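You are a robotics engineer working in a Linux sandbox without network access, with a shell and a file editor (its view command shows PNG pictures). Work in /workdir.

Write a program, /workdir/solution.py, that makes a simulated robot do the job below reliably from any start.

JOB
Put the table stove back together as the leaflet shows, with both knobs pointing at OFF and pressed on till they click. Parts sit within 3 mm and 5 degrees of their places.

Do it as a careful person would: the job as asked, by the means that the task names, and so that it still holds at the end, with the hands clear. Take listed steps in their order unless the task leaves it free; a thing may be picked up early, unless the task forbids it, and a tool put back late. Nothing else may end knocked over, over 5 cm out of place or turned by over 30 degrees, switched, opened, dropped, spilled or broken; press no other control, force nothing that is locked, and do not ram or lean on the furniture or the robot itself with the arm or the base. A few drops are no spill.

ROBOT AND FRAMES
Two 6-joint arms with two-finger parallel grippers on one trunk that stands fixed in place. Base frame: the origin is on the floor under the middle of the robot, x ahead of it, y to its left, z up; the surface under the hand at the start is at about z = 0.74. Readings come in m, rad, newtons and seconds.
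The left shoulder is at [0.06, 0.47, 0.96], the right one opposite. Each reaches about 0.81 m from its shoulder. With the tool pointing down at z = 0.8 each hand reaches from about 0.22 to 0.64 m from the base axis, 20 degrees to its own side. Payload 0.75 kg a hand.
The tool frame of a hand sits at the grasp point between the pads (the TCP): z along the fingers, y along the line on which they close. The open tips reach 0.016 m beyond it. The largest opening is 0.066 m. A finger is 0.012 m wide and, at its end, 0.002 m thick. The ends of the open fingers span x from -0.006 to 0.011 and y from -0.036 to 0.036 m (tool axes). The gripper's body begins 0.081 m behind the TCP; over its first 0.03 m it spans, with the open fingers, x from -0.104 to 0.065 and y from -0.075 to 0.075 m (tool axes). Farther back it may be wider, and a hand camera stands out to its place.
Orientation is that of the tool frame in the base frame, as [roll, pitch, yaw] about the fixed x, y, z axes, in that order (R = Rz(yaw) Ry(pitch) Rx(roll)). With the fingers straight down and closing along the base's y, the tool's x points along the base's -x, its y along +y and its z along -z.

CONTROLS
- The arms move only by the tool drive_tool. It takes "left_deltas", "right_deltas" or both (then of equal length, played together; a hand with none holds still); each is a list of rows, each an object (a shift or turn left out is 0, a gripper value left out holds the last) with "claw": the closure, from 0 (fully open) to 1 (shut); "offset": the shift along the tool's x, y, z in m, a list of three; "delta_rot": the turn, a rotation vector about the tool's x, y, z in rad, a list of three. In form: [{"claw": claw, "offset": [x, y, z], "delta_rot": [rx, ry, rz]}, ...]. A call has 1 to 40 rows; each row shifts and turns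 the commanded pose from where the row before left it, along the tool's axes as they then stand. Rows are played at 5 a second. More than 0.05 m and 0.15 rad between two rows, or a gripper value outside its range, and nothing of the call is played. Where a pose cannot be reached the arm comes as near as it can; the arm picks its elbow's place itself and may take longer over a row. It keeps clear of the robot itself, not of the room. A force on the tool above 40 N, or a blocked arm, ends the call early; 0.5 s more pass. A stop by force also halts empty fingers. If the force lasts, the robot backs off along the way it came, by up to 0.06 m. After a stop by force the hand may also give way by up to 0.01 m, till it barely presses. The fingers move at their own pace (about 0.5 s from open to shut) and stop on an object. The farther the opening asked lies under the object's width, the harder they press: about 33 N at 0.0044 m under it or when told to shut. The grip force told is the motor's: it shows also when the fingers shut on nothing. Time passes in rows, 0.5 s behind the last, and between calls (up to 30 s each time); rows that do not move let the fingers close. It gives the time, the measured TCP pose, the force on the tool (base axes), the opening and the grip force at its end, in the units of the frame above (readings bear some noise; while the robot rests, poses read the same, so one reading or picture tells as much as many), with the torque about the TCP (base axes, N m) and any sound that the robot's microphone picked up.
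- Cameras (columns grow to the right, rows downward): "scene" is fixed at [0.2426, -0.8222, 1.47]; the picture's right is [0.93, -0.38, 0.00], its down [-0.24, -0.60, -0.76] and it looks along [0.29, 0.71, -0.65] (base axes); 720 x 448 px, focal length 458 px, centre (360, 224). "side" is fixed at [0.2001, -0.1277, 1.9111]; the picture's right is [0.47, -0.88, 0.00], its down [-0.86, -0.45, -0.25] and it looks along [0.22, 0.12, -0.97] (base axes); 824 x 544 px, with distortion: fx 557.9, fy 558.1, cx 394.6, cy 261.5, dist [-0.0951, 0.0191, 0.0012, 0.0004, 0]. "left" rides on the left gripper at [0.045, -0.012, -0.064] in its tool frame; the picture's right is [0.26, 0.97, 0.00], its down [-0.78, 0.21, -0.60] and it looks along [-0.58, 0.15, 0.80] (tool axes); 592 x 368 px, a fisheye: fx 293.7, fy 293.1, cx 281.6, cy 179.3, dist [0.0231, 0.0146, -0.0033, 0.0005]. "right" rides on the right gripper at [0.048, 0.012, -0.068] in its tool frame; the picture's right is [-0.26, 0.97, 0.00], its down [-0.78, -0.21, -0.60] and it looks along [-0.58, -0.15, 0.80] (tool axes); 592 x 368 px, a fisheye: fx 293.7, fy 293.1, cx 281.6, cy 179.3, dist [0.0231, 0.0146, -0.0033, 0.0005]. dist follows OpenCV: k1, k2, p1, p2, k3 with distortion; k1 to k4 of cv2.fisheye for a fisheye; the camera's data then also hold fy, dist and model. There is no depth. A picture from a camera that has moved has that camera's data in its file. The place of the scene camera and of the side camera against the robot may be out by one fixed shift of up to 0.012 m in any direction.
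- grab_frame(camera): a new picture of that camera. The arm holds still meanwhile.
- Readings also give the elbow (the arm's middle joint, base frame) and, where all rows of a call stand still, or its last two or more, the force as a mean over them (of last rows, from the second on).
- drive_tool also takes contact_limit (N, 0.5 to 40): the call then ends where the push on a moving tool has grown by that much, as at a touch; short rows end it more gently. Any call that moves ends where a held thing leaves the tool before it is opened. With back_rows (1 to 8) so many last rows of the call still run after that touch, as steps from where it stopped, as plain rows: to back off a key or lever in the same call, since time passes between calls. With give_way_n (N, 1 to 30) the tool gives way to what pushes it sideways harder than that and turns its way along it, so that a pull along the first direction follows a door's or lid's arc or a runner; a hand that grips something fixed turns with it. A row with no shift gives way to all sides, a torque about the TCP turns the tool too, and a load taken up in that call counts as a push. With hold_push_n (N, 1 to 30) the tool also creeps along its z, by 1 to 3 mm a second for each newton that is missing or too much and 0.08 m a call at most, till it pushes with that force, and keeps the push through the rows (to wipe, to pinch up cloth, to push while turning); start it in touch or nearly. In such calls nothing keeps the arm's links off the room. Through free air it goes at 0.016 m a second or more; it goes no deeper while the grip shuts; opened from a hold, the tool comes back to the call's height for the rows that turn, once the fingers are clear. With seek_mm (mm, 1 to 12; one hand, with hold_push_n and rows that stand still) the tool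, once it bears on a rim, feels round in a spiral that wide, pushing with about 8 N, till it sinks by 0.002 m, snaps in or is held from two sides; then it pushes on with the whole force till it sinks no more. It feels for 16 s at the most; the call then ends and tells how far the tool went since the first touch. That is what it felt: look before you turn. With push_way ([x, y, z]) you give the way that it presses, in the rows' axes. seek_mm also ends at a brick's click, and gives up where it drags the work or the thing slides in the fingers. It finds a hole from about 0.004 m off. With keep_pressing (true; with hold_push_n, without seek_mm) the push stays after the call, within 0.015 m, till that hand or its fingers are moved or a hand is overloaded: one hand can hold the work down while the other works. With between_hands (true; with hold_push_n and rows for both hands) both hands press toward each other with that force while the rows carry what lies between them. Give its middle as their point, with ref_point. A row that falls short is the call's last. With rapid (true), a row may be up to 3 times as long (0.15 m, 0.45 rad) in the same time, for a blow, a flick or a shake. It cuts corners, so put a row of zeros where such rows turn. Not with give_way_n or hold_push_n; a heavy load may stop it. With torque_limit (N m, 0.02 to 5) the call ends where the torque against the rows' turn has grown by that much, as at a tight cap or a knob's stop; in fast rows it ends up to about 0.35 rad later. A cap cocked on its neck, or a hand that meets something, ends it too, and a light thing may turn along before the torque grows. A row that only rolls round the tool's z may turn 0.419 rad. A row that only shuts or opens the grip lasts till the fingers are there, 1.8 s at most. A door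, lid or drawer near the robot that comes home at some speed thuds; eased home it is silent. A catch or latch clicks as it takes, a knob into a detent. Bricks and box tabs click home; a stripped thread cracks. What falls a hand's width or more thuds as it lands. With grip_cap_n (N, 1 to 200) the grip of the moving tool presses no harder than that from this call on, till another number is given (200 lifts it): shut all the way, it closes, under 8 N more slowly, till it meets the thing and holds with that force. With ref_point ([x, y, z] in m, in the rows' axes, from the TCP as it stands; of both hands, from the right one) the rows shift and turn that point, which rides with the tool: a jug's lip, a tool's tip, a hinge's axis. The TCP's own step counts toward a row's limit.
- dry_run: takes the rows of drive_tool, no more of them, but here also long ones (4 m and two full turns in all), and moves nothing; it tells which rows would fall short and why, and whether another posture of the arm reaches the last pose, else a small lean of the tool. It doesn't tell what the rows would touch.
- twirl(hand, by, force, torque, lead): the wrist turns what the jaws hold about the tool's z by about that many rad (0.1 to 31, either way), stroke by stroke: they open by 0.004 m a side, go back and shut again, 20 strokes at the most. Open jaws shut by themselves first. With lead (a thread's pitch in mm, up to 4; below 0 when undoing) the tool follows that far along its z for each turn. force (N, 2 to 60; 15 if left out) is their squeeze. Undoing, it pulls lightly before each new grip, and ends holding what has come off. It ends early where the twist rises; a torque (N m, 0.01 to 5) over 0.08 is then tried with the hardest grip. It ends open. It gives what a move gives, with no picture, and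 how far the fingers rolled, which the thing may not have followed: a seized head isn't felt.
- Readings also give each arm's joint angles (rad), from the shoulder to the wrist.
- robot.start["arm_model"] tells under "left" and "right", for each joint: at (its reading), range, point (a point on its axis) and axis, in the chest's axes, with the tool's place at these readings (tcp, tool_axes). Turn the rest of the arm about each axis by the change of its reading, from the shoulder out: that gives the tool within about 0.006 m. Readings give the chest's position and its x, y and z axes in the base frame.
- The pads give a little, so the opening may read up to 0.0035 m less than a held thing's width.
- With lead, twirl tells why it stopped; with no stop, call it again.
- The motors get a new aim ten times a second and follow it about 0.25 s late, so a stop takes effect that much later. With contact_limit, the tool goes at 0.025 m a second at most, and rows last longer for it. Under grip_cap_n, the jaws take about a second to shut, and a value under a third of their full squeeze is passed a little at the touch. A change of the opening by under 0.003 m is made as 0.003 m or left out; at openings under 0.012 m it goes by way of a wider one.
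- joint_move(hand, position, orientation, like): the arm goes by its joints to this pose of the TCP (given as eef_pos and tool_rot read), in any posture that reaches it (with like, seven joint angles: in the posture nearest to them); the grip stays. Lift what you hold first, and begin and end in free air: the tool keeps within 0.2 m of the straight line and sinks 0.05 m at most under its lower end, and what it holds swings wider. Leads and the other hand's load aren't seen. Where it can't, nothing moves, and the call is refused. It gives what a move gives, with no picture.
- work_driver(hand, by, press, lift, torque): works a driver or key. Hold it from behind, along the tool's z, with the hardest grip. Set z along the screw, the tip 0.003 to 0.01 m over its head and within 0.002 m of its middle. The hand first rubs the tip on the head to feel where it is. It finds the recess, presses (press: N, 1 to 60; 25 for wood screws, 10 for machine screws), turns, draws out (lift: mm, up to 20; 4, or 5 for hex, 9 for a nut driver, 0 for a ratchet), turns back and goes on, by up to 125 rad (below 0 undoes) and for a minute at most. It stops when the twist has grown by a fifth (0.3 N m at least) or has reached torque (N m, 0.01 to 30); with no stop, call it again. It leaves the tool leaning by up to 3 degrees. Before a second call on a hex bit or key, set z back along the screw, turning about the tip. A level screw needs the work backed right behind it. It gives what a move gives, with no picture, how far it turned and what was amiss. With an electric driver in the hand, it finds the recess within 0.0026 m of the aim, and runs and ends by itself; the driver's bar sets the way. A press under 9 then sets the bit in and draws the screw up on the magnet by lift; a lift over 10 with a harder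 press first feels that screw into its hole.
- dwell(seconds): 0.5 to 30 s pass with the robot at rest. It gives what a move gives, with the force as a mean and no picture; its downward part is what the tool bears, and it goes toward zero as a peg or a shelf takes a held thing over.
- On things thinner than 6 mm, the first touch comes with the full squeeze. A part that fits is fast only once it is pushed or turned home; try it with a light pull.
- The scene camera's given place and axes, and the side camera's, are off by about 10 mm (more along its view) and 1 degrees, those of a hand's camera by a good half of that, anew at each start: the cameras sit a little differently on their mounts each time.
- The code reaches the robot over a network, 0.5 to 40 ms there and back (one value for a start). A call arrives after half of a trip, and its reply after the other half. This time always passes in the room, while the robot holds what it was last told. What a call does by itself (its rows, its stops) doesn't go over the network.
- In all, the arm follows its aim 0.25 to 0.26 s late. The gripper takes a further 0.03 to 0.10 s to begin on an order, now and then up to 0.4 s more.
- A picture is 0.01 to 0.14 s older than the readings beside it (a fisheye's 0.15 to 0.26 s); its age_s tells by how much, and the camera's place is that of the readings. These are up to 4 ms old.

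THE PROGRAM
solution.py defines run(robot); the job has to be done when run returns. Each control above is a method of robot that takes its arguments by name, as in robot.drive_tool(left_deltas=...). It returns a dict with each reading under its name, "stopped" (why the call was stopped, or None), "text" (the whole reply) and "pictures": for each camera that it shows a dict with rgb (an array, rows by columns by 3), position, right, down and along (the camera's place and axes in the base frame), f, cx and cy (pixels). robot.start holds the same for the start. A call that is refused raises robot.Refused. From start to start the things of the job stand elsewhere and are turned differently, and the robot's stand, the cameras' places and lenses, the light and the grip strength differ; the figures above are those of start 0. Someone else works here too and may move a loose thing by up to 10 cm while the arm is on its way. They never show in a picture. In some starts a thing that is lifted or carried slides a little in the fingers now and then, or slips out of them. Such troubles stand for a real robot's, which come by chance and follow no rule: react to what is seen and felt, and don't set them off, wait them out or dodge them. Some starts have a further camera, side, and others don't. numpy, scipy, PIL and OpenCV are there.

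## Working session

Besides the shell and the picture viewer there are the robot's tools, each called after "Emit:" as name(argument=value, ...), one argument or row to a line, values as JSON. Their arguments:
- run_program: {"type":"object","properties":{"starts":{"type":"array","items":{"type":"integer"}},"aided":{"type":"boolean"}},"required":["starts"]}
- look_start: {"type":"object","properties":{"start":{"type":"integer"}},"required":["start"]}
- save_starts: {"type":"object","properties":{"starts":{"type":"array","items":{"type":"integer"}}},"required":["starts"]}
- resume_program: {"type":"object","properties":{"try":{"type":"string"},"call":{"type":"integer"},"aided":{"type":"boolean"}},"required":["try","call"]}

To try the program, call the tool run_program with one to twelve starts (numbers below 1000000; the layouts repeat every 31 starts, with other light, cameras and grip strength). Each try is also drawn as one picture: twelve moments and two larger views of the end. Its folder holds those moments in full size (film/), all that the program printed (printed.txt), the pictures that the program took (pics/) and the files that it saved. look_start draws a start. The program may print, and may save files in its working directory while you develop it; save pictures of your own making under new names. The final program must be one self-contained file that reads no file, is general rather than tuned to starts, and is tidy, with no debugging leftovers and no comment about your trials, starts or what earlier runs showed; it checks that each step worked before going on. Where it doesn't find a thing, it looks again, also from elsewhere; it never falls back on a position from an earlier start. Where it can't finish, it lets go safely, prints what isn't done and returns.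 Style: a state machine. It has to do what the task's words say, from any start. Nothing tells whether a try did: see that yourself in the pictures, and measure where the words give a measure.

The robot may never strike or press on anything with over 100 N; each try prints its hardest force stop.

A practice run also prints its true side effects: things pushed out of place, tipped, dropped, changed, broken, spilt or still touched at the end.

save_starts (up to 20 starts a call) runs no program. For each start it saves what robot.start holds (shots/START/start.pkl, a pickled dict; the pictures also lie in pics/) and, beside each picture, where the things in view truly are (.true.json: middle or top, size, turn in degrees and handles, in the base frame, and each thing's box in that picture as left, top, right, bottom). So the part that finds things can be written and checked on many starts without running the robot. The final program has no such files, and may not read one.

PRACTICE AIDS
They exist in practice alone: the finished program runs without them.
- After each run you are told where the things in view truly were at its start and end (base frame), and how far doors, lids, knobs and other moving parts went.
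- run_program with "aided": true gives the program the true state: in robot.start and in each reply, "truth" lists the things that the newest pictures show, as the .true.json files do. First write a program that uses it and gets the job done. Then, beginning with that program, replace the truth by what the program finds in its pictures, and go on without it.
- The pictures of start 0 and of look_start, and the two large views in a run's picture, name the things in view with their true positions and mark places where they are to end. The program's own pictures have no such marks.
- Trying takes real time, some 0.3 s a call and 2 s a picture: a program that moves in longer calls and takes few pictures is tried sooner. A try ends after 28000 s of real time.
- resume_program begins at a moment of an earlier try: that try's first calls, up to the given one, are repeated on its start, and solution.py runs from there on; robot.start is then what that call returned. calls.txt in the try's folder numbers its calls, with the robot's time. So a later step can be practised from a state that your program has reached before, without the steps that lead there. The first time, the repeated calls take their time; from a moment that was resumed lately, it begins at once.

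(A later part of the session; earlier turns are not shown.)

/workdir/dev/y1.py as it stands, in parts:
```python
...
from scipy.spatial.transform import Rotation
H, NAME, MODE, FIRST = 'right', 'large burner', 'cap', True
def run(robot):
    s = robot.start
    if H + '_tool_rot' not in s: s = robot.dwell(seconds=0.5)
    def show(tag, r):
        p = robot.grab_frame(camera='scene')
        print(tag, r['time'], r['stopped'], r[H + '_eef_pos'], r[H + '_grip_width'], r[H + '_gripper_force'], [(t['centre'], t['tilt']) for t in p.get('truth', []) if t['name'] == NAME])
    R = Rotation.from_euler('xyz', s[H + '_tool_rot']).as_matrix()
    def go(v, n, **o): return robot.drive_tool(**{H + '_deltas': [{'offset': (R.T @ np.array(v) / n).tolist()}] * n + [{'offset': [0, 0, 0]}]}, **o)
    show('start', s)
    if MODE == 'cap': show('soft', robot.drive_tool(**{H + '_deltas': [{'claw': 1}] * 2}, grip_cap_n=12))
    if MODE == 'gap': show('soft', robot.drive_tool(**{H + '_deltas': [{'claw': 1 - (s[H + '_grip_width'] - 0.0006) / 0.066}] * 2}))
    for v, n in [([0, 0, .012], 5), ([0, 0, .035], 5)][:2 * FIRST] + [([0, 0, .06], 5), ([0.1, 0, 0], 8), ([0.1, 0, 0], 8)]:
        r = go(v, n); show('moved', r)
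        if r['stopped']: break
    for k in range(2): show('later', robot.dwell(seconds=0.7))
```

Emit:
resume_program(
  try="045_start140",
  call=389,
  aided=true,
)

```text
start 140: the program ran to its end; ended at 613 s after 13 calls; force stops 0; side effects: none; picture: runs/056_start140/film.png
truly, at the start (base frame, m): table stove middle [0.51, 0.06, 0.782], turned -90.0 degrees; drip bowl middle [0.337, 0.441, 0.757], turned 164.0 degrees; pan support middle [0.609, 0.478, 0.766], turned 175.0 degrees; small burner middle [0.313, 0.259, 0.768], turned -153.0 degrees; small burner cap middle [0.293, 0.182, 0.755], turned 28.0 degrees; drip bowl middle [0.343, -0.296, 0.757], turned -91.0 degrees; pan support middle [0.53, -0.283, 0.767], turned -92.0 degrees; large burner middle [0.296, -0.135, 0.768], turned -35.0 degrees; large burner cap middle [0.309, -0.034, 0.755], turned -89.0 degrees; stove knob middle [0.307, 0.087, 0.762], turned -124.0 degrees; stove knob middle [0.308, 0.025, 0.762], turned -54.0 degrees; narrow white board middle [0.307, 0.056, 0.744], turned -89.0 degrees; long white board middle [0.482, 0.426, 0.744], turned -93.0 degrees; long grey board middle [0.443, -0.298, 0.744], turned -91.0 degrees
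truly, at the end (base frame, m): table stove middle [0.51, 0.06, 0.782], turned -90.0 degrees; drip bowl middle [0.535, 0.182, 0.8], turned -95.0 degrees; pan support middle [0.609, 0.478, 0.766], turned 175.0 degrees; small burner middle [0.536, 0.182, 0.805], turned -114.0 degrees; small burner cap middle [0.536, 0.182, 0.826], turned 74.0 degrees; drip bowl middle [0.537, -0.063, 0.8], turned 152.0 degrees; pan support middle [0.53, -0.283, 0.767], turned -92.0 degrees; large burner middle [0.536, -0.062, 0.805], turned 4.0 degrees; large burner cap middle [0.426, -0.03, 0.815], turned -94.0 degrees; stove knob middle [0.307, 0.087, 0.762], turned -124.0 degrees; stove knob middle [0.308, 0.025, 0.762], turned -54.0 degrees; narrow white board middle [0.307, 0.056, 0.744], turned -89.0 degrees; long grey board middle [0.443, -0.298, 0.744], turned -91.0 degrees; long white board middle [0.482, 0.426, 0.744], turned -93.0 degrees; stove leaflet middle [0.791, 0.051, 0.873], turned -94.0 degrees; white cake box right front ear middle [0.361, 0.699, 0.741], turned to -0.0 degrees (shut 90.0, open 0.0)
truly, parts that move: white cake box right front ear turns from 90 (shut) to 0 (open) degrees: -0 at the start, -0 to -0 on the way, -0 at the end; white cake box right side turns from 90 (shut) to 0 (open) degrees: -0 at the start, -0 to -0 on the way, -0 at the end
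start 603.2 None [0.3097, -0.0362, 0.82] 0.0566 33.0 [([0.308, -0.036, 0.799], 0)]
soft 604.6 None [0.3096, -0.0354, 0.8213] 0.0572 9.8 [([0.308, -0.036, 0.8], 0)]
moved 606.4 None [0.3086, -0.0373, 0.8776] 0.0571 9.3 [([0.309, -0.038, 0.851], 4)]
moved 608.7 None [0.408, -0.0344, 0.8919] 0.057 9.7 [([0.407, -0.035, 0.864], 3)]
moved 610.5 stopped in row 4 (right hand): the held thing left the tool; the commanded pose is now the measured one [0.4489, -0.0316, 0.8937] 0.0571 0.1 [([0.426, -0.03, 0.815], 0)]
later 611.7 None [0.4489, -0.0316, 0.8937] 0.0571 0.0 [([0.426, -0.03, 0.815], 0)]
later 613.0 None [0.4489, -0.0316, 0.8937] 0.0571 0.0 [([0.426, -0.03, 0.815], 0)]
```

```bash
cd /workdir/dev; sed "s/'right', 'large burner', 'cap', True/'right', 'large burner cap', 'cap', False/; s/grip_cap_n=12/grip_cap_n=5/" y1.py > ../solution.py
```

```text
(no output)
```

Emit:
resume_program(
  try="045_start140",
  call=389,
  aided=true,
)

```text
start 140: the program ran to its end; ended at 609 s after 9 calls; force stops 0; side effects: stove cap large on the floor; picture: runs/057_start140/film.png
truly, at the start (base frame, m): table stove middle [0.51, 0.06, 0.782], turned -90.0 degrees; drip bowl middle [0.337, 0.441, 0.757], turned 164.0 degrees; pan support middle [0.609, 0.478, 0.766], turned 175.0 degrees; small burner middle [0.313, 0.259, 0.768], turned -153.0 degrees; small burner cap middle [0.293, 0.182, 0.755], turned 28.0 degrees; drip bowl middle [0.343, -0.296, 0.757], turned -91.0 degrees; pan support middle [0.53, -0.283, 0.767], turned -92.0 degrees; large burner middle [0.296, -0.135, 0.768], turned -35.0 degrees; large burner cap middle [0.309, -0.034, 0.755], turned -89.0 degrees; stove knob middle [0.307, 0.087, 0.762], turned -124.0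 degrees; stove knob middle [0.308, 0.025, 0.762], turned -54.0 degrees; narrow white board middle [0.307, 0.056, 0.744], turned -89.0 degrees; long white board middle [0.482, 0.426, 0.744], turned -93.0 degrees; long grey board middle [0.443, -0.298, 0.744], turned -91.0 degrees
truly, at the end (base frame, m): table stove middle [0.51, 0.06, 0.782], turned -90.0 degrees; drip bowl middle [0.535, 0.182, 0.8], turned -95.0 degrees; pan support middle [0.609, 0.478, 0.766], turned 175.0 degrees; small burner middle [0.536, 0.182, 0.805], turned -114.0 degrees; small burner cap middle [0.536, 0.182, 0.826], turned 74.0 degrees; drip bowl middle [0.537, -0.063, 0.8], turned 152.0 degrees; pan support middle [0.53, -0.283, 0.767], turned -92.0 degrees; large burner middle [0.536, -0.062, 0.805], turned 4.0 degrees; large burner cap middle [0.564, 0.195, 0.007], turned 17.0 degrees; stove knob middle [0.307, 0.087, 0.762], turned -124.0 degrees; stove knob middle [0.308, 0.025, 0.762], turned -54.0 degrees; narrow white board middle [0.307, 0.056, 0.744], turned -89.0 degrees; long grey board middle [0.443, -0.298, 0.744], turned -91.0 degrees; long white board middle [0.482, 0.426, 0.744], turned -93.0 degrees; white cake box right front ear middle [0.361, 0.699, 0.741], turned to -0.0 degrees (shut 90.0, open 0.0); white cake box right side middle [0.468, 0.699, 0.741], turned to -0.0 degrees (shut 90.0, open 0.0)
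truly, parts that move: white cake box right front ear turns from 90 (shut) to 0 (open) degrees: -0 at the start, -0 to -0 on the way, -0 at the end; white cake box right side turns from 90 (shut) to 0 (open) degrees: -0 at the start, -0 to -0 on the way, -0 at the end
start 603.2 None [0.3097, -0.0362, 0.82] 0.0566 33.0 [([0.308, -0.036, 0.799], 0)]
soft 604.1 None [0.3095, -0.0355, 0.8211] 0.0573 7.2 [([0.308, -0.036, 0.8], 0)]
moved 606.7 stopped in row 6 (right hand): the held thing left the tool; the commanded pose is now the measured one [0.3106, -0.0352, 0.8816] 0.0346 0.1 [([0.564, 0.195, 0.008], 0)]
later 607.9 None [0.3113, -0.0355, 0.8816] 0.0166 0.0 [([0.564, 0.195, 0.007], 0)]
later 609.1 None [0.311, -0.0353, 0.8816] 0.0 11.7 [([0.564, 0.195, 0.007], 0)]
```

```bash
cd /workdir/dev; ls; wc -l p*.py; cat y1.py; cat mk.sh
```

```text
base0.py
bundle.py
cam0.py
caps.pkl
dbg.py
ex1.py
ex2.py
ex3.py
ex4.py
ex5.py
ex6.py
ex7.py
ex8.py
ex9.py
final_before_tidy.py
good_034
good_038
good_045
good_051
h1.py
h2.py
h3.py
hooks.py
k0.py
kin0.py
mk.sh
mounts.pkl
mounts2.pkl
n.sh
p0_head.py
p1_geom.py
p2_shape.py
p3_view.py
p4_old.py
p4_things.py
p5_arm.py
p6_old.py
p6_room.py
p7_find.py
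p8_job.py
sh.py
sheet.py
show.py
stovefit.pkl
t1.py
t2.py
t3.py
t_bowl.py
t_bowl2.py
t_bowl3.py
t_c.py
t_c2.py
t_c3.py
t_carve.py
t_cb.py
t_cb2.py
t_cb3.py
t_cb4.py
t_cb5.py
t_cb6.py
t_cb7.py
t_cset.py
t_det.py
t_edge.py
t_edge2.py
t_edge3.py
t_edge4.py
t_edge5.py
t_edge6.py
t_end.py
t_far.py
t_fing.py
t_fing2.py
t_flip.py
t_h2.py
t_hand.py
t_k10.py
t_k11.py
t_k12.py
t_k13.py
t_k14.py
t_k15.py
t_k16.py
t_k17.py
t_k2.py
t_k3.py
t_k4.py
t_k5.py
t_k6.py
t_k7.py
t_k8.py
t_k9.py
t_kh.py
t_kin.py
t_kin2.py
t_kk.py
t_kk2.py
t_knob.py
t_kset.py
t_lean.py
t_lib.py
t_low.py
t_model.py
t_model2.py
t_plan.py
t_play.py
t_pre.py
t_pre2.py
t_push.py
t_r.py
t_rel.py
t_shapes.py
t_sp0.py
t_sp1.py
t_sp2.py
t_stove.py
t_sur.py
t_sur2.py
v0.py
x0.py
x1.py
x10.py
x2.py
x3.py
x4.py
x5.py
x6.py
x7.py
x8.py
x9.py
y1.py
    14 p0_head.py
   103 p1_geom.py
   124 p2_shape.py
   216 p3_view.py
    64 p4_old.py
   241 p4_things.py
   196 p5_arm.py
    81 p6_old.py
   244 p6_room.py
   224 p7_find.py
   558 p8_job.py
  2065 total
import cv2, numpy as np
from scipy.spatial.transform import Rotation
H, NAME, MODE, FIRST = 'right', 'large burner', 'cap', True
def run(robot):
    s = robot.start
    if H + '_tool_rot' not in s: s = robot.dwell(seconds=0.5)
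    def show(tag, r):
        p = robot.grab_frame(camera='scene')
        print(tag, r['time'], r['stopped'], r[H + '_eef_pos'], r[H + '_grip_width'], r[H + '_gripper_force'], [(t['centre'], t['tilt']) for t in p.get('truth', []) if t['name'] == NAME])
    R = Rotation.from_euler('xyz', s[H + '_tool_rot']).as_matrix()
    def go(v, n, **o): return robot.drive_tool(**{H + '_deltas': [{'offset': (R.T @ np.array(v) / n).tolist()}] * n + [{'offset': [0, 0, 0]}]}, **o)
    show('start', s)
    if MODE == 'cap': show('soft', robot.drive_tool(**{H + '_deltas': [{'claw': 1}] * 2}, grip_cap_n=12))
    if MODE == 'gap': show('soft', robot.drive_tool(**{H + '_deltas': [{'claw': 1 - (s[H + '_grip_width'] - 0.0006) / 0.066}] * 2}))
    for v, n in [([0, 0, .012], 5), ([0, 0, .035], 5)][:2 * FIRST] + [([0, 0, .06], 5), ([0.1, 0, 0], 8), ([0.1, 0, 0], 8)]:
        r = go(v, n); show('moved', r)
        if r['stopped']: break
    for k in range(2): show('later', robot.dwell(seconds=0.7))
#!/bin/bash
# mk.sh dev | final [extra files]
cd /workdir/dev; M="p1_geom.py p2_shape.py p3_view.py p4_things.py p5_arm.py p6_room.py p7_find.py p8_job.py"
if [ "$1" = final ]; then cat p0_head.py $M | grep -v '#dbg$' > ../solution.py; else shift; cat $M hooks.py "$@" > ../solution.py; fi
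python -m py_compile ../solution.py
```

```bash
cd /workdir/dev; cat p0_head.py p5_arm.py
```

```text
"""Puts the table stove together: drip bowls, burners, caps, pan supports, and last the knobs, pointing at OFF.

The hands' cameras find everything, by fitting the known outlines of stove and parts to the edges in their
pictures. The stove also serves to calibrate both arms. Each part is looked at before it is taken, in the
fingers, and in its seat; a step that did not work is done again. The states are the methods of Job:

    calibrate > survey > choose > (find >) approach > take > carry > lay_bowl or set_down (> press)
    > let_go > withdraw (> check_bowl > push_bowl) > choose > ... > inspect > finish

A part that does not go home leads to lift_off, a wedged bowl to slide_bowl, a stove that may have moved to
check_stove, and a hindered move or a lost grip to recover, put_back and let_down. A burner or cap that lies on
its side or upside down is, where need be, first turned upright on a free spot of the stove, by the same states.
"""



# ---------------------------------------------------------------------------
# The arms
# ---------------------------------------------------------------------------

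SHOULDERS = {'left': np.array([0.06, 0.47, 0.96]), 'right': np.array([0.06, -0.47, 0.96])}
UPPER_ARM, FOREARM, HAND = np.array([0.06, 0.0, 0.3]), 0.3, 0.1997
FULL_OPENING, FULL_SQUEEZE, GENTLE_SQUEEZE = 0.066, 200, 11
JOINT_LOW = np.array([-2.9, -1.7, 0.3, -2.9, 0.12, -2.9])
JOINT_HIGH = np.array([2.9, 1.21, 2.7, 2.9, 2.1, 2.9])
# Friction: the idle way of a joint's command when it reverses, and the least jump that the joint makes.
JOINT_PLAY = np.array([9, 21, 9, 1, 0, 6]) * 0.001
JOINT_JUMP = np.array([2.5, 4, 6, 7, 7, 9]) * 0.001
# Joint zeros, shift and tilt of the arm's foot, shift and turn of the hand: how far each may be out.
ERROR_SIZES = np.array([0.025, 0.02, 0.02, 0.05, 0.04, 0.05] + [0.006] * 3 + [0.007] * 2 + [0.001] * 3 + [0.003] * 3)


def forward(joints):
    """The tool's pose, from the shoulder."""
    upper = rot_z(joints[0]) @ rot_y(joints[1])
    lower = upper @ rot_y(joints[2])
    axes = lower @ rot_z(joints[3]) @ rot_y(joints[4]) @ rot_z(joints[5])
    return pose(upper @ UPPER_ARM + FOREARM * lower[:, 2] + HAND * axes[:, 2], axes)


def backward(frames):
    """The joint angles for tool poses, from the shoulder. Out of reach, the elbow is straight."""
    axes = frames[..., :3, :3]
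    x, y, z = np.moveaxis(frames[..., :3, 3] - HAND * axes[..., 2], -1, 0)
    upper, crook = norm(UPPER_ARM), math.atan2(UPPER_ARM[0], UPPER_ARM[2])
    bend = np.arccos(np.clip((x * x + y * y + z * z - upper ** 2 - FOREARM ** 2) / (2 * upper * FOREARM), -1, 1))
    rise = np.arctan2(np.hypot(x, y), z) - np.arctan2(FOREARM * np.sin(bend), upper + FOREARM * np.cos(bend))
    turn, pitch = np.arctan2(y, x), rise + bend
    along = np.stack([np.cos(turn) * np.sin(pitch), np.sin(turn) * np.sin(pitch), np.cos(pitch)], -1)
    across = np.stack([-np.sin(turn), np.cos(turn), 0 * turn], -1)
    wrist = np.stack([np.cross(across, along), across, along], -2) @ axes
    return np.stack([turn, rise - crook, bend + crook, np.arctan2(wrist[..., 1, 2], wrist[..., 0, 2]),
                     np.arccos(np.clip(wrist[..., 2, 2], -1, 1)), np.arctan2(wrist[..., 2, 1], -wrist[..., 2, 0])], -1)


class Arm:
    """One arm. Its readings are corrected by the fitted errors, and its commands lead by the joints' friction."""

    def __init__(self, robot, name):
        self.robot, self.name, self.sounds = robot, name, ''
        self.set_errors(np.zeros(len(ERROR_SIZES)))
        self.read(robot.start)
        self.command = self.joints.copy()
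        self.ways = np.zeros(6)
        self.home = pose([0.3, SHOULDERS[name][1], 1.03], tool_axes(0))
        camera = View(robot.start['pictures'][name], self.opening).camera
        self.told_mount = self.mount = inverse(forward(self.joints)) @ shifted(camera, -SHOULDERS[name])

    def set_errors(self, errors):
        self.errors = errors
        self.foot = pose(SHOULDERS[self.name] + errors[6:9], rot([*errors[9:11], 0]))
        self.hand = nudged(np.eye(4), errors[11:])

    def tool_at(self, joints):
        return self.foot @ forward(joints + self.errors[:6]) @ self.hand

    def joints_for(self, tools):
        return backward(inverse(self.foot) @ tools @ inverse(self.hand)) - self.errors[:6]

    def freedom(self, tools):
        """How far the joints stay from their limits, from a straight elbow and from a straight wrist."""
        joints = self.joints_for(tools)
        return np.minimum(joints - JOINT_LOW - np.maximum(-self.errors[:6], 0), JOINT_HIGH - joints).min(-1)

    def wrist(self, tool):
        """The wrist's place, from the shoulder."""
        return apply(tool, [0, 0, -HAND]) - self.foot[:3, 3]

    def drawn_in(self, tool, reach):
        """The tool pose, shifted level till the wrist is within that reach of the shoulder."""
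        x, y, z = self.wrist(tool)
        share = math.sqrt(max(reach ** 2 - z ** 2, 0)) / math.hypot(x, y)
        return shifted(tool, min(share - 1, 0) * np.array([x, y, 0]))

    @property
    def tool(self):
        return self.tool_at(self.joints)

    def read(self, reply):
        axes = Rotation.from_euler('xyz', reply[self.name + '_tool_rot']).as_matrix()
        self.joints = backward(pose(np.array(reply[self.name + '_eef_pos']) - SHOULDERS[self.name], axes))
        self.opening = reply[self.name + '_grip_width']
        self.squeeze = reply[self.name + '_gripper_force']  #dbg
        self.force = np.array(reply[self.name + '_contact_force'])
        self.reply, self.sounds = reply, self.sounds + str(reply.get('heard') or '')

    def drive(self, rows, **options):
        self.read(self.robot.drive_tool(**{self.name + '_deltas': rows}, **options))
        if self.reply['stopped']:
            self.command, self.ways = self.joints.copy(), np.zeros(6)
        return not self.reply['stopped']

    def follow(self, path):
        """Passes through the joint angles of the path, one a row. Tells whether the arm went unhindered."""
        expected, rows = self.joints.copy(), []
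        for joints in path:
            moves = abs(joints - expected) > 0.6 * JOINT_JUMP
            ways = np.where(moves, np.sign(joints - expected), self.ways)
            command = self.command + moves * (joints - expected) + (ways - self.ways) * JOINT_PLAY / 2
            command = np.clip(command, JOINT_LOW - 0.07, JOINT_HIGH + 0.01)
            step = difference(forward(self.command), forward(command))
            pieces = int(max(norm(step[:3]) / 0.049, norm(step[3:]) / 0.149)) + 1
            rows += [{'offset': (rot(-step[3:] * k / pieces) @ step[:3] / pieces).tolist(),
                      'delta_rot': (step[3:] / pieces).tolist()} for k in range(pieces)]
            self.command, self.ways, expected = command, ways, np.where(moves, joints, expected)
        rows.append({'offset': [0, 0, 0]})
        return all(self.drive(rows[first:first + 40]) for first in range(0, len(rows), 40))

    def sweep(self, joints):
        """Goes to the joint angles by the joints, with a soft start and a soft end."""
        start = self.joints
        tools = [forward(start + share * (joints - start)) for share in np.linspace(0, 1, 9)]
        steps = np.array([difference(a, b) for a, b in zip(tools, tools[1:])])
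        count = 2 + int(8 * max(np.linalg.norm(steps[:, :3], axis=1).max() / 0.028,
                                np.linalg.norm(steps[:, 3:], axis=1).max() / 0.09, abs(joints - start).max() / 0.8))
        shares = (1 - np.cos(np.linspace(0, math.pi, count + 1)[1:])) / 2
        return self.follow(start + shares[:, None] * (joints - start))

    def glide(self, target, pace):
        """Goes to the pose in a straight line."""
        start = self.tool
        step = difference(start, target)
        count = 1 + int(max(norm(step[:3]), norm(step[3:]) * 0.2) / pace)
        tools = np.array([blend(start, target, (k + 1) / count) for k in range(count)])
        return self.freedom(tools).min() > -0.07 and self.follow(self.joints_for(tools))

    def miss(self, target, point, joints):
        """How far a point of the tool lies from its target, and how far the tool is turned from it."""
        tool = self.tool_at(joints)
        return np.concatenate([apply(target, point) - apply(tool, point), rotvec(target[:3, :3] @ tool[:3, :3].T)])

    def settle(self, target, point, slack, tries=10):
        """Corrects the pose in free air, by the joints whose jumps suit best, till it is within the slack."""
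        for _ in range(tries):
            miss = self.miss(target, point, self.joints) / slack
            if norm(miss) < 1:
                return True
            beside = np.stack([self.miss(target, point, self.joints + 1e-4 * e) / slack for e in np.eye(6)], 1)
            gains = (miss[:, None] - beside) / 1e-4
            scatter = ((gains * JOINT_JUMP * 0.4) ** 2).sum(0)
            best, choice = miss @ miss, None
            for used in np.array(list(itertools.product((0, 1), repeat=6))[1:], bool):
                turns, active = np.zeros(6), gains[:, used]
                turns[used] = np.linalg.solve(active.T @ active + 100 * np.eye(used.sum()), active.T @ miss)
                turns = np.sign(turns) * np.clip(abs(turns), JOINT_JUMP, 0.05)
                left = norm(miss - gains @ turns) ** 2 + scatter[used].sum()
                if left < best:
                    best, choice = left, turns
            if choice is None or not self.follow(self.joints + np.array([[0.6], [1]]) * choice):
                break
        return norm(self.miss(target, point, self.joints) / slack) < 2

    def seek(self, force):
        """Presses straight down, feeling round for the hole."""
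        down = -self.tool[2, :3]
        self.drive([{'offset': [0, 0, 0]}] * 3, hold_push_n=force, seek_mm=4, push_way=down.tolist())
        self.command, self.ways = self.joints.copy(), np.zeros(6)

    def grip(self, opening, squeeze=FULL_SQUEEZE):
        return self.drive([{'claw': min(max(1 - opening / FULL_OPENING, 0.0), 1.0)}], grip_cap_n=squeeze)

    def look(self):
        """A picture of the hand's camera, taken at rest."""
        self.read(self.robot.dwell(seconds=0.5))
        return self.view_of(self.robot.grab_frame(camera=self.name))

    def view_of(self, reply):
        view = View(reply['pictures'][self.name], self.opening)
        view.joints = backward(shifted(view.camera, -SHOULDERS[self.name]) @ inverse(self.told_mount))
        self.place_camera(view)
        return view

    def place_camera(self, view):
        view.camera = self.tool_at(view.joints) @ self.mount
        view.mask_fingers(self.mount)

    def find_mount(self, views):
        """Fits the camera's place on the hand to the fingers in the views."""
        for view in views:
            view.camera, view.clear = np.eye(4), view.field
        told = inverse(self.told_mount)
        places = grid(told, span(0.012, 0.0015), span(0.012, 0.0015), span(0.02, 0.002))
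        scores = sum(view.scan(Fingers.outline(view, told), places, 2) for view in views[:3])
        starts = peaks(places, scores, 4, 0.003)
        fits = [fit(views, Fingers, place, 0.006, 0.007, (6, 4, 3, 2, 2), told) for place in starts]
        best = max(fits, key=lambda found: found.met, default=Fit(told))
        self.mount = inverse(best.place)
        for view in views:
            self.place_camera(view)
        return best.quality > 0.6
```

```bash
cd /workdir/dev; sed -n 1,290p p8_job.py
```

```text
# ---------------------------------------------------------------------------
# The job, as a state machine: each state is a method that returns the next
# ---------------------------------------------------------------------------

# Looks: the aim in the stove's frame (mm) on the left side, heading and lean (degrees), distance (mm)
CALIBRATION_LOOKS = [(-60, 60, -20, 0, 300), (-45, 80, -60, 20, 240), (-35, 80, 5, 30, 220), (-20, 110, -95, 25, 320),
                     (-110, 60, -10, 15, 340)]
SURVEY_LOOKS = [(-195, 50, -30, 5, 250), (-200, 170, 10, 0, 250), (-200, 290, -10, 0, 270), (-140, 420, 0, 0, 320),
                (70, 420, 0, 10, 310)]
STOVE_LOOKS = [(10, 120, -30, 15, 230), (-80, 45, -30, 15, 210)]
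SLACK = np.array([0.9, 0.9, 1.5, 25, 25, 30]) * 0.001
NO_LOAD = np.zeros((0, 3))
FIRM_TOUCH = 15
MOST_TRIES, MOST_TROUBLES = 8, 40


class Hindered(Exception):
    """A move could not be made."""


class Job:
    def __init__(self, robot):
        self.robot, self.room = robot, Room()
        self.arms = [Arm(robot, name) for name in SHOULDERS]
        self.part = self.plan = self.arm = None
        self.held = self.taken_at = self.target = None
        self.stove_doubted = self.stove_checked = False
        self.troubles = self.inspections = 0

    def run(self):
        state = self.calibrate
        while state:
            note(state.__name__, self.part)  #dbg
            try:
                state = state()
            except (Hindered, self.robot.Refused) as trouble:
                print(f'{self.part or "looking"}: {trouble}')
                note('  TROUBLE', trouble)  #dbg
                self.troubles += 1
                if state == self.finish:
                    return
                if self.troubles > MOST_TROUBLES:
                    state = self.finish
                else:
                    state = self.let_down if state == self.put_back else self.recover

    # -- Moving and looking

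    def travel(self, arm, target):
        """Takes a hand to the target through free air, with the other hand at its home."""
        other = self.arms[1 - self.arms.index(arm)]
        if target is not arm.home and norm(other.tool[:3, 3] - other.home[:3, 3]) > 0.03:
            self.travel(other, other.home)
        holding = arm is self.arm and self.held is not None
        route = self.room.route(arm, target, apply(inverse(self.held), self.part.kind.hull) if holding else NO_LOAD)
        if route is None:
            raise Hindered('no clear way')
        for joints in route:
            if abs(joints - arm.joints).max() > 0.04 and not arm.sweep(joints):
                raise Hindered(arm.reply['stopped'])
        self.glide(arm, target)

    @staticmethod
    def glide(arm, target, pace=0.012):
        if not arm.glide(target, pace):
            raise Hindered(arm.reply['stopped'] or 'out of reach')

    def look_at(self, arm, aim, heading, lean, distance):
        """A view of a point, or None where the arm cannot get one."""
        tool = self.room.gaze(arm, aim, heading, lean, distance)
        if tool is None:
            return None
        self.travel(arm, tool)
        return arm.look()

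    def look_round(self, arm, looks, height):
        side = 1 if arm.name == 'left' else -1
        for x, y, heading, lean, distance in looks:
            aim = apply(self.room.stove, [x * MM, side * y * MM, height - STOVE_Z])
            view = self.look_at(arm, aim, side * heading * DEG, lean * DEG, distance * MM)
            if view:
                yield view

    def nearest_arm(self, point):
        return min(self.arms, key=lambda arm: norm(point - SHOULDERS[arm.name]))

    def stove_shape(self):
        return stove_shape([part.side for part in self.room.parts if part.kind is BOWL and part.seated])

    def covers(self):
        return [(part.kind.shape, part.place) for part in self.room.parts if part.seated and part.kind is not BOWL]

    def offset_in(self, view, near):
        """By how much the view shows the stove, near a point, away from where it is known to be."""
        stove = self.room.stove
        view.covers += self.covers()
        found = fit([view], self.stove_shape(), stove, 0.0013, 0.004)
        offset = apply(found.place @ inverse(stove), near) - near
        note(f'  stove q{found.quality:.2f}/{found.met}', offset * 1000); keep(view, None, found.place, 'stove')  #dbg
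        self.stove_doubted = found.quality < 0.6 or norm(offset) > 0.003
        return offset if found.quality > 0.55 else np.zeros(3)

    def adopt(self, fits, wanted):
        """Gives the best of the fits (kind, fit) to those of the wanted parts that have no place yet."""
        for kind, found in sorted(fits, key=lambda pair: -pair[1].score):
            part = next((part for part in wanted if part.kind is kind and part.place is None), None)
            if part is None:
                continue
            failed_there = sum(norm(found.place[:3, 3] - spot) < 0.02 for spot, _ in part.failures)
            if found.score < 0.53 + 0.06 * failed_there - 0.015 * part.tries:
                continue
            rivals = [other for other in self.room.parts if overlap(kind, found.place, other)]
            if all(not other.seated and other not in wanted and other.score < found.score + 0.03 for other in rivals):
                for other in rivals:
                    other.place = None
                part.place, part.score = found.place, found.score
                note_fit(self, part, found, 'adopt')  #dbg
        for left, right in zip(self.room.parts[::2], self.room.parts[1::2]):
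            if left.kind is right.kind and not left.seated and not right.seated:
                aside = [0 if part.place is None else apply(inverse(self.room.stove), part.place[:3, 3])[1]
                         for part in (left, right)]
                if aside[0] < aside[1]:
                    left.place, right.place, left.score, right.score = right.place, left.place, right.score, left.score

    def holds(self):
        low, high = self.part.kind.widths
        return low < self.arm.opening < high

    def look_at_load(self):
        """Measures how the part sits in the fingers, and gives the view."""
        kind, view, tool = self.part.kind, self.arm.look(), self.arm.tool
        if not self.holds():
            raise Hindered('it slipped out')
        found = fit_in_hand(view, kind, tool, self.held)
        note(f'  load w {self.arm.opening*1000:.1f} {self.arm.squeeze:.0f}N q{found.quality:.2f}/{found.met}', difference(inverse(self.held) @ pose(kind.middle), inverse(tool) @ found.place @ pose(kind.middle))[:5] * 1000, true_of(self, view, kind, found.place)); keep(view, kind, found.place, 'load')  #dbg
        if found.quality > 0.5:
            self.held = inverse(found.place) @ tool
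        view.covers = [(kind.shape, tool @ inverse(self.held))]
        return view

    def lift_height(self):
        """How far the part has to rise from where it lay to be free of what stands beside it."""
        hull = apply(shifted(self.taken_at, 0.035 * UP) @ inverse(self.held), self.part.kind.hull)
        return 0.095 if self.part.kind is BOWL or self.room.gaps(hull, self.part) < 0.008 else 0.035

    # -- States

    def calibrate(self):
        """Finds the stove, and from pictures of it how far arms and cameras are from their readings."""
        shape, seen = stove_shape(), []

        def sight(arm, view, reach, turn):
            found = search_stove(view, shape, self.room.stove, reach, turn)
            note('  stove', arm.name, f'{found.quality:.2f}/{found.met}', quiet=True)  #dbg
            if found.quality > 0.6 and found.met > 60:
                seen.append((arm, view.joints, inverse(view.camera) @ found.place, found.information))
                self.room.stove = calibrate(self.arms, seen, found.place if len(seen) == 1 else self.room.stove)

        views = {arm: [arm.view_of(self.robot.start)] for arm in self.arms}
        for arm in self.arms:
            arm.find_mount(views[arm])
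            sight(arm, views[arm][0], 0.2, 15 * DEG)
        for arm in self.arms:
            for k, look in enumerate(CALIBRATION_LOOKS):
                arm.grip(0.033 if k in (0, 2) else FULL_OPENING)
                for view in self.look_round(arm, [look], STOVE_Z if seen else STOVE_Z + 0.08):
                    views[arm].append(view)
                    if k in (0, 4):
                        arm.find_mount(views[arm])
                    sight(arm, view, *((0.05, 7 * DEG) if seen else (0.2, 15 * DEG)))
        if min(sum(sighting[0] is arm for sighting in seen) for arm in self.arms) < 2:
            print('the stove was not found')
            return self.finish
        self.room.stove_known = True
        return self.survey

    def survey(self):
        """Finds the loose parts."""
        views = [view for arm in reversed(self.arms) for view in self.look_round(arm, SURVEY_LOOKS, BOARD_Z)]
        stove, parts = self.room.stove, self.room.parts
        kinds = list({part.kind: None for part in parts})
        self.adopt([(kind, found) for kind in kinds for found in sightings(views, kind, stove)], parts)
        return self.choose

    def check_stove(self):
        """Finds the stove anew with a free hand's camera, in case it has been moved."""
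        holding, shape, old = self.held is not None, self.stove_shape(), self.room.stove
        arm = next(arm for arm in self.arms if (arm is self.arm) != holding)
        arm.grip(FULL_OPENING)
        views = list(self.look_round(arm, CALIBRATION_LOOKS[2:], STOVE_Z))
        for view in views:
            view.covers = self.covers()
        guesses = [old] + [search_stove(view, shape, old, 0.11, 15 * DEG).place for view in views]
        stove = level_stove(views, shape, guesses)
        note('  stove now', difference(old, stove) * 1000)  #dbg
        self.stove_doubted, self.stove_checked = False, True
        if abs(apply(inverse(old) @ stove, STOVE_CORNERS) - STOVE_CORNERS).max() > 0.0035:
            self.room.move_stove(stove)
            self.plan.goal = stove @ inverse(old) @ self.plan.goal
            if not holding:
                self.part.place, self.part.seated = None, False
        return self.carry if holding else self.choose

    def choose(self):
        """Takes up the first step of the leaflet that is not done."""
        self.part = next((part for part in self.room.parts if not (part.seated and part.centred)), None)
        if self.part is None:
            return self.inspect if self.inspections < 3 else self.finish
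        self.part.tries += 1
        if self.part.seated:
            self.part.centred = self.part.tries > MOST_TRIES
            return self.check_bowl
        if self.part.tries > MOST_TRIES:
            return self.finish
        return self.find if self.part.place is None else self.approach

    def find(self):
        """Looks for the part: first where it was last seen, then all over the table."""
        part, stove = self.part, self.room.stove
        own = next(arm for arm in self.arms if arm.name == part.side)

        def looks():
            if part.last_seen is not None:
                arm = self.nearest_arm(part.last_seen)
                arm.grip(FULL_OPENING)
                spot = ground(stove, part.last_seen)
                x, y, _ = spot - SHOULDERS[arm.name]
                for turn in (-35, 35):
                    yield self.look_at(arm, spot, math.atan2(y, x) + turn * DEG, 10 * DEG, 0.25)
            for arm in sorted(self.arms, key=lambda arm: arm is not own):
                arm.grip(FULL_OPENING)
                yield from self.look_round(arm, SURVEY_LOOKS, BOARD_Z)
                yield from self.look_round(arm, STOVE_LOOKS, STOVE_Z)

        views = []
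        for view in filter(None, looks()):
            views.append(view)
            if len(views) >= 2:
                fits = sightings(views[-2:], part.kind, stove)
                fits.append(best_fit(views[-2:], part.kind.shape, [part.seat(stove)], 0.006, 0.002, (-0.002, 0.002)))
                if len(views) == 2 and part.last_seen is not None and part.kind.family in ('bowl', 'cap', 'support'):
                    fits.append(leaning_fit(views, part.kind, stove, part.last_seen))
                if part.kind.family == 'cap':
                    fits.append(fit_in_bowl(views[-2:], part.kind, stove))
                self.adopt([(part.kind, found) for found in fits], [part])
                if part.place is not None:
                    part.judge(stove)
                    return self.choose if part.seated else self.approach
        return self.choose

    def approach(self):
        """Brings a hand before the part and looks at it from there, till plan and picture agree."""
        part, stove, near = self.part, self.room.stove, None
        if part.kind is BOWL and norm((part.place - part.seat(stove))[:3, 3]) < 0.025:
            return self.slide_bowl
        for _ in range(4):
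            self.plan = plan = self.room.plan(self.arms, part, near)
            if plan is None:
                note('  NO PLAN')  #dbg
                break
            arm, tool, part.last_seen = plan.arm, plan.start @ plan.take, apply(part.place, part.kind.middle)
            note(f'  plan {arm.name} cost {plan.cost:.2f} lean {tilt_of(-tool)/DEG:.0f}>{tilt_of(-plan.goal@plan.give)/DEG:.0f} final {plan.final}')  #dbg
            if near is not None and arm is self.arm and (abs(difference(near, tool)) < [0.02] * 3 + [0.3] * 3).all():
                return self.take
            self.arm, near = arm, tool
            arm.grip(part.kind.opening)
            before, top = tool @ pose([0, 0, -0.035]), apply(part.place, part.kind.hull)[:, 2].max()
            self.travel(arm, shifted(before, max(top + 0.038 - before[2, 3], 0.012) * UP))
            view = arm.look()
            view.covers = self.covers()
            fits = [closer_fit([view], part.kind, stove, part.place)]
            if part.kind.family == 'cap' and over_well(stove, part.last_seen):
                fits.append(fit_in_bowl([view], part.kind, stove))
            found = side_up(view, part.kind, max(fits, key=lambda found: found.score))
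            note_fit(self, part, found, 'pre')  #dbg
            if not convinces(view, part.kind, found):
                part.failures.append((part.place[:3, 3], tool))
                break
            part.place = found.place
        part.place = None
        return self.choose

    def take(self):
        """Closes the fingers on the part and lifts it; a small one gently held, as a hard grip could shoot it away."""
        part, plan, arm = self.part, self.plan, self.arm
        tool = plan.start @ plan.take
        part.failures.append((part.place[:3, 3], tool))
        self.glide(arm, tool @ BACK)
```

```bash
cd /workdir/dev; sed -n 290,560p p8_job.py
```

```text
        self.glide(arm, tool @ BACK)
        arm.settle(tool @ BACK, PAD, 1.4 * SLACK, 4)
        self.glide(arm, tool, 0.005)
        if norm(arm.miss(tool, PAD, arm.joints)[:3]) > 0.008:
            raise Hindered('the fingers met something')
        arm.settle(tool, PAD, 1.3 * SLACK, 5)
        miss = arm.miss(tool, PAD, arm.joints)[:3] * 1000  #dbg
        arm.grip(0)
        note(f'  closed {arm.opening*1000:.1f} {arm.squeeze:.0f}', miss)  #dbg
        if not self.holds():
            raise Hindered('the grip missed')
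        part.failures.pop()
        step = difference(plan.take @ pose(PAD), inverse(plan.start) @ arm.tool @ pose(PAD))
        as_met = nudged(plan.hold @ pose(PAD), step * [1, 0, 1, 0, 1, 0]) @ pose(-PAD)
        self.held = plan.hold if part.kind is BOWL else as_met
        self.taken_at, self.stove_checked, arm.sounds = arm.tool, False, ''
        if part.kind is KNOB and part.sits(self.room.stove):
            return self.press
        way_out, part.place, part.clicked = self.room.way_out(part), None, False
        if part.kind not in (BOWL, SUPPORT):
            arm.grip(0, GENTLE_SQUEEZE)
        self.glide(arm, shifted(arm.tool, way_out), 0.003)
        self.glide(arm, shifted(arm.tool, self.lift_height() * UP), 0.008)
        self.look_at_load()
        return self.carry

    def carry(self):
        """Carries the part to above its goal, and measures part and goal in one picture."""
        kind, plan, arm = self.part.kind, self.plan, self.arm
        tool = plan.goal @ (plan.give if kind is BOWL else self.held)
        lowest = apply(tool @ inverse(self.held), kind.hull)[:, 2].min()
        self.travel(arm, shifted(tool, (plan.mouth + 0.018 - lowest) * UP))
        arm.grip(0)
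        self.target = shifted(plan.goal, self.offset_in(self.look_at_load(), plan.goal[:3, 3]))
        if self.stove_doubted and not self.stove_checked:
            return self.check_stove
        return self.lay_bowl if kind is BOWL else self.set_down

    def lay_bowl(self):
        """Lands the far edge of the hanging bowl behind the well, and lowers the near edge."""
        arm = self.arm
        tool = self.target @ self.plan.give
        hanging, pads = tool @ inverse(self.held), apply(tool, PAD)
        level = pose(pads, swing(hanging[:3, 2], UP)) @ pose(-pads) @ hanging
        onward = unit((level[:3, 3] - pads) * [1, 1, 0])
        far, goal = BOWL.radius * onward - BOWL.seat * UP, self.target[:3, 3] - 0.002 * onward
        landing = shifted(tool, goal + far - apply(hanging @ inverse(level), level[:3, 3] + far))
        ending = shifted(tool, goal - level[:3, 3] + 0.018 * UP)
        self.glide(arm, shifted(landing, 0.008 * UP), 0.008)
        arm.settle(shifted(landing, 0.008 * UP), PAD, 2 * SLACK, 3)
        self.glide(arm, landing, 0.004)
        self.glide(arm, ending, 0.005)
        arm.settle(ending, PAD, 2 * SLACK, 2)
        note('  end miss', arm.miss(ending, PAD, arm.joints)[:3] * 1000, f'w {arm.opening*1000:.1f}', 'far', self.room.stove[:3, :3].T @ onward)  #dbg
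        self.part.place, self.held = self.target, None
        o = f'  release F {arm.force}'  #dbg
        arm.grip(0.026)
        o += f' {arm.force}'  #dbg
        self.glide(arm, shifted(arm.tool, 0.002 * UP - 0.014 * onward), 0.003)
        note(o, arm.force)  #dbg
        return self.withdraw

    def set_down(self):
        """Lowers the part to its goal; where it stands on a rim, feels for the hole."""
        kind, plan, arm = self.part.kind, self.plan, self.arm
        tool, foot = self.target @ self.held, inverse(self.held)[:3, 3]
        over = shifted(tool, (plan.mouth + 0.003 - plan.goal[2, 3]) * UP)
        self.glide(arm, over, 0.005)
        arm.settle(over, foot, SLACK)
        o = f'  down {arm.miss(over, foot, arm.joints)[:3]*1000}'  #dbg

        def height():
            return -arm.miss(tool, foot, arm.joints)[2]

        stalls = 0
        while height() > 0.0025 and stalls < 2:
            before = height()
            self.glide(arm, shifted(tool, max(before - 0.005, 0.0005) * UP), 0.002)
            stalls = stalls + (2 if arm.force[2] > FIRM_TOUCH else 1) if before - height() < 0.001 else 0
            m = arm.miss(tool, foot, arm.joints) * -1000; o += f' ({m[0]:.1f},{m[1]:.1f},{m[2]:.1f})F{arm.force[2]:.0f}'  #dbg
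        note(o)  #dbg
        standing = 0.008 if kind is KNOB else 0.0045
        if height() > standing and plan.final and kind is not SUPPORT:
            arm.seek(8)
            note('  sought', arm.miss(tool, foot, arm.joints)[:3] * -1000, arm.force)  #dbg
        if not self.holds():
            raise Hindered('it slipped out')
        if height() > standing:
            return self.lift_off
        if kind is KNOB and plan.final:
            return self.press
        if arm.force[2] < FIRM_TOUCH:
            arm.settle(shifted(tool, (max(height(), 0) + 0.0005) * UP), foot, SLACK * [1, 1, 1.3, 1, 1, 1], 6)
        note('  rest', arm.miss(tool, foot, arm.joints)[:3] * -1000)  #dbg
        return self.let_go

    def press(self):
        """Presses the knob on till it clicks."""
        arm, part, strain = self.arm, self.part, 0
        while True:
            part.clicked |= 'snap' in arm.sounds or 'click' in arm.sounds
            if part.clicked or strain > 0.045 or arm.force[2] > 31:
                break
            before = arm.tool
            self.glide(arm, shifted(before, -0.004 * UP), 0.003)
            strain += max(0.004 - (before[2, 3] - arm.tool[2, 3]), 0.001)
        note('  press', arm.force, f'{strain * 1000:.0f}', part.clicked)  #dbg
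        self.glide(arm, shifted(arm.tool, strain * UP), 0.004)
        return self.let_go if part.clicked else self.lift_off

    def lift_off(self):
        """Lifts a part that has not gone home, to aim it anew or, now and then, to take it anew."""
        self.glide(self.arm, shifted(self.arm.tool, 0.018 * UP), 0.004)
        self.part.tries += 1
        return self.carry if self.part.tries % 4 else self.put_back

    def let_go(self):
        self.part.place, self.held = self.arm.tool @ inverse(self.held), None
        self.arm.grip(self.part.kind.opening)
        return self.withdraw

    def withdraw(self):
        """Draws the hand back, and sees whether the part sits in its place."""
        part, stove, arm = self.part, self.room.stove, self.arm
        part.last_seen = part.place[:3, 3]
        self.glide(arm, shifted(arm.tool @ pose([0, 0, -0.012]), 0.008 * UP), 0.004)
        self.glide(arm, shifted(arm.tool @ pose([0, 0, -0.025]), 0.012 * UP), 0.008)
        arm.grip(FULL_OPENING)
        view = arm.look()
        guesses = [part.place, pose(part.seat(stove)[:3, 3], self.plan.goal[:3, :3])][:1 + self.plan.final]
        found = best_fit([view], part.kind.shape, guesses, 0.006, 0.0015, (-0.002, 0.002), 0.003, 0.05)
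        found = side_up(view, part.kind, found)
        trusted = convinces(view, part.kind, found)
        view.covers = [(part.kind.shape, found.place)] * (part.kind is not BOWL)
        part.seated = part.kind is BOWL
        found.place = shifted(found.place, -self.offset_in(view, part.last_seen))
        note_after(self, view, found)  #dbg
        part.place, part.score = found.place if trusted else None, found.score
        part.judge(stove)
        if part.kind is BOWL and not part.seated:
            part.place = None
        return self.check_stove if self.stove_doubted else self.choose

    def slide_bowl(self):
        """Presses on the raised side of a bowl that is wedged in its well, and slides it home."""
        part, seat = self.part, self.part.seat(self.room.stove)
        self.arm = arm = self.nearest_arm(seat[:3, 3])
        flange = 0.070 * unit((part.place - seat)[:3, 3] * [1, 1, 0]) + BOWL.height * UP
        end = seat[:3, 3] + flange
        tools = pokes(arm, end)
        tool = tools[self.room.hand_cost(arm, tools, part).argmin()]
        start = shifted(tool, part.place[:3, 3] + swing(UP, part.place[:3, 2]) @ flange - end)
        note('  slide', (part.place - seat)[:3, 3] * 1000, (start - tool)[:3, 3] * 1000, f'lean {tilt_of(-tool)/DEG:.0f}')  #dbg
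        arm.grip(0)
        self.travel(arm, shifted(start, 0.03 * UP))
        self.glide(arm, shifted(start, 0.004 * UP), 0.006)
        arm.settle(shifted(start, 0.004 * UP), PAD, 2 * SLACK, 3)
        self.glide(arm, shifted(start, -0.005 * UP), 0.002)
        note('  slid', arm.miss(start, PAD, arm.joints)[:3] * -1000, arm.force)  #dbg
        self.glide(arm, shifted(tool, -0.002 * UP), 0.002)
        note('  slid', arm.miss(tool, PAD, arm.joints)[:3] * -1000, arm.force)  #dbg
        self.glide(arm, shifted(arm.tool, 0.03 * UP), 0.006)
        part.place, part.last_seen = None, end - flange
        return self.choose

    def check_bowl(self):
        """The bowl has play in its well: sees whether it has to be pushed to the middle."""
        part, stove = self.part, self.room.stove
        jet = part.seat(stove)[:3, 3] - BOWL.seat * UP
        self.arm = arm = self.nearest_arm(jet)
        arm.grip(FULL_OPENING)
        x, y, _ = jet - SHOULDERS[arm.name]
        views = (self.look_at(arm, jet, math.atan2(y, x) + turn * DEG, 20 * DEG, 0.17) for turn in (0, 35, -35))
        offsets = (bowl_offset(view, part, stove) for view in views if view)
        offset = next((offset for offset in offsets if offset is not None), None)
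        if offset is not None and norm(offset) > 0.0015 and len(part.pushes) < MOST_TRIES:
            push = self.room.push(arm, part, offset)
            if push:
                part.pushes.append(push)
                return self.push_bowl
        if offset is None or norm(offset) > 0.003:
            print(f'the {part} may lie off the middle of its well')
        part.centred = True
        return self.choose

    def push_bowl(self):
        """Pushes the bowl from inside with the shut fingers: farther after a short push, less after a long one."""
        part, arm = self.part, self.arm
        seat, (way, tool) = part.seat(self.room.stove), part.pushes[-1]
        aim = 0.0008 * sum(first @ second for (first, _), (second, _) in zip(part.pushes, part.pushes[1:])) - 0.0009
        arm.grip(0)
        self.travel(arm, shifted(tool, 0.03 * UP - 0.012 * way))
        self.glide(arm, shifted(tool, -0.012 * way), 0.008)
        arm.settle(shifted(tool, -0.009 * way), PAD, 2 * SLACK, 3)
        o = f'  pushing {aim * 1000:.1f}'  #dbg
        for step in range(8):
            short = aim - driven_to(arm.tool, seat, way)
            o += f' {driven_to(arm.tool, seat, way) * 1000:.1f}'  #dbg
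            if short < 0.0011:
                break
            self.glide(arm, shifted(tool, (aim - 0.35 * min(short, 0.009) + 0.0004 * step) * way), 0.002)
        note(o, arm.miss(tool, PAD, arm.joints)[:3] * -1000)  #dbg
        self.glide(arm, shifted(tool, -0.012 * way), 0.005)
        self.glide(arm, shifted(tool, 0.03 * UP - 0.012 * way), 0.008)
        return self.check_bowl

    def recover(self):
        """After a hindered move or a lost grip: frees the hand, and has the part looked for anew."""
        if self.held is not None and self.holds():
            return self.put_back
        if self.held is not None:
            self.part.last_seen, self.held = apply(self.arm.tool, PAD), None
        for arm in self.arms:
            if arm.tool[2, 3] < 0.9:
                if self.part and arm.opening > 0.0005:
                    arm.grip(max(arm.opening, self.part.kind.opening))
                arm.glide(shifted(arm.tool @ pose([0, 0, -0.02]), 0.03 * UP), 0.008)
        if self.part is None:
            return self.survey if self.room.stove_known else self.calibrate
        if not self.part.seated:
            self.part.place = None
        return self.choose

    def put_back(self):
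        """Takes the part back to where it came from."""
        self.glide(self.arm, shifted(self.arm.tool, 0.02 * UP), 0.005)
        self.travel(self.arm, shifted(self.taken_at, self.lift_height() * UP))
        return self.let_down

    def let_down(self):
        """Lowers the part till it is borne, and opens the fingers."""
        arm = self.arm
        for _ in range(60):
            before = arm.tool
            if not arm.glide(shifted(before, -0.006 * UP), 0.004) or arm.force[2] > 9 or before[2, 3] < TABLE_Z + 0.02:
                break
        self.part.last_seen, self.held = apply(arm.tool, PAD), None
        return self.recover

    def inspect(self):
        """Looks the stove over, and has whatever is no longer in its place done again."""
        self.inspections += 1
        for arm in self.arms:
            arm.grip(FULL_OPENING)
            views = list(self.look_round(arm, STOVE_LOOKS, STOVE_Z))
            for part in self.room.parts[4:]:
                shown = seeing(views, part.kind, part.place) if part.side == arm.name else []
                if shown:
                    found = best_fit(shown, part.kind.shape, [part.place], 0.004, 0.002, shift=0.003, turn=0.04)
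                    note_fit(self, part, found, 'inspect')  #dbg
                    part.place = found.place if found.score > 0.25 else None
                    if not part.sits(self.room.stove, 0.006):
                        part.seated, part.place = False, None
        return self.finish if all(part.seated for part in self.room.parts) else self.choose

    def finish(self):
        """Tells what is not done, lets go, and takes the hands away."""
        for part in self.room.parts:
            if not part.seated:
                print(f'not done: the {part} is not in its place')
        if self.held is not None:
            self.let_down()
            self.recover()
        for arm in self.arms:
            self.travel(arm, arm.home)


def run(robot):
    Job(robot).run()
```

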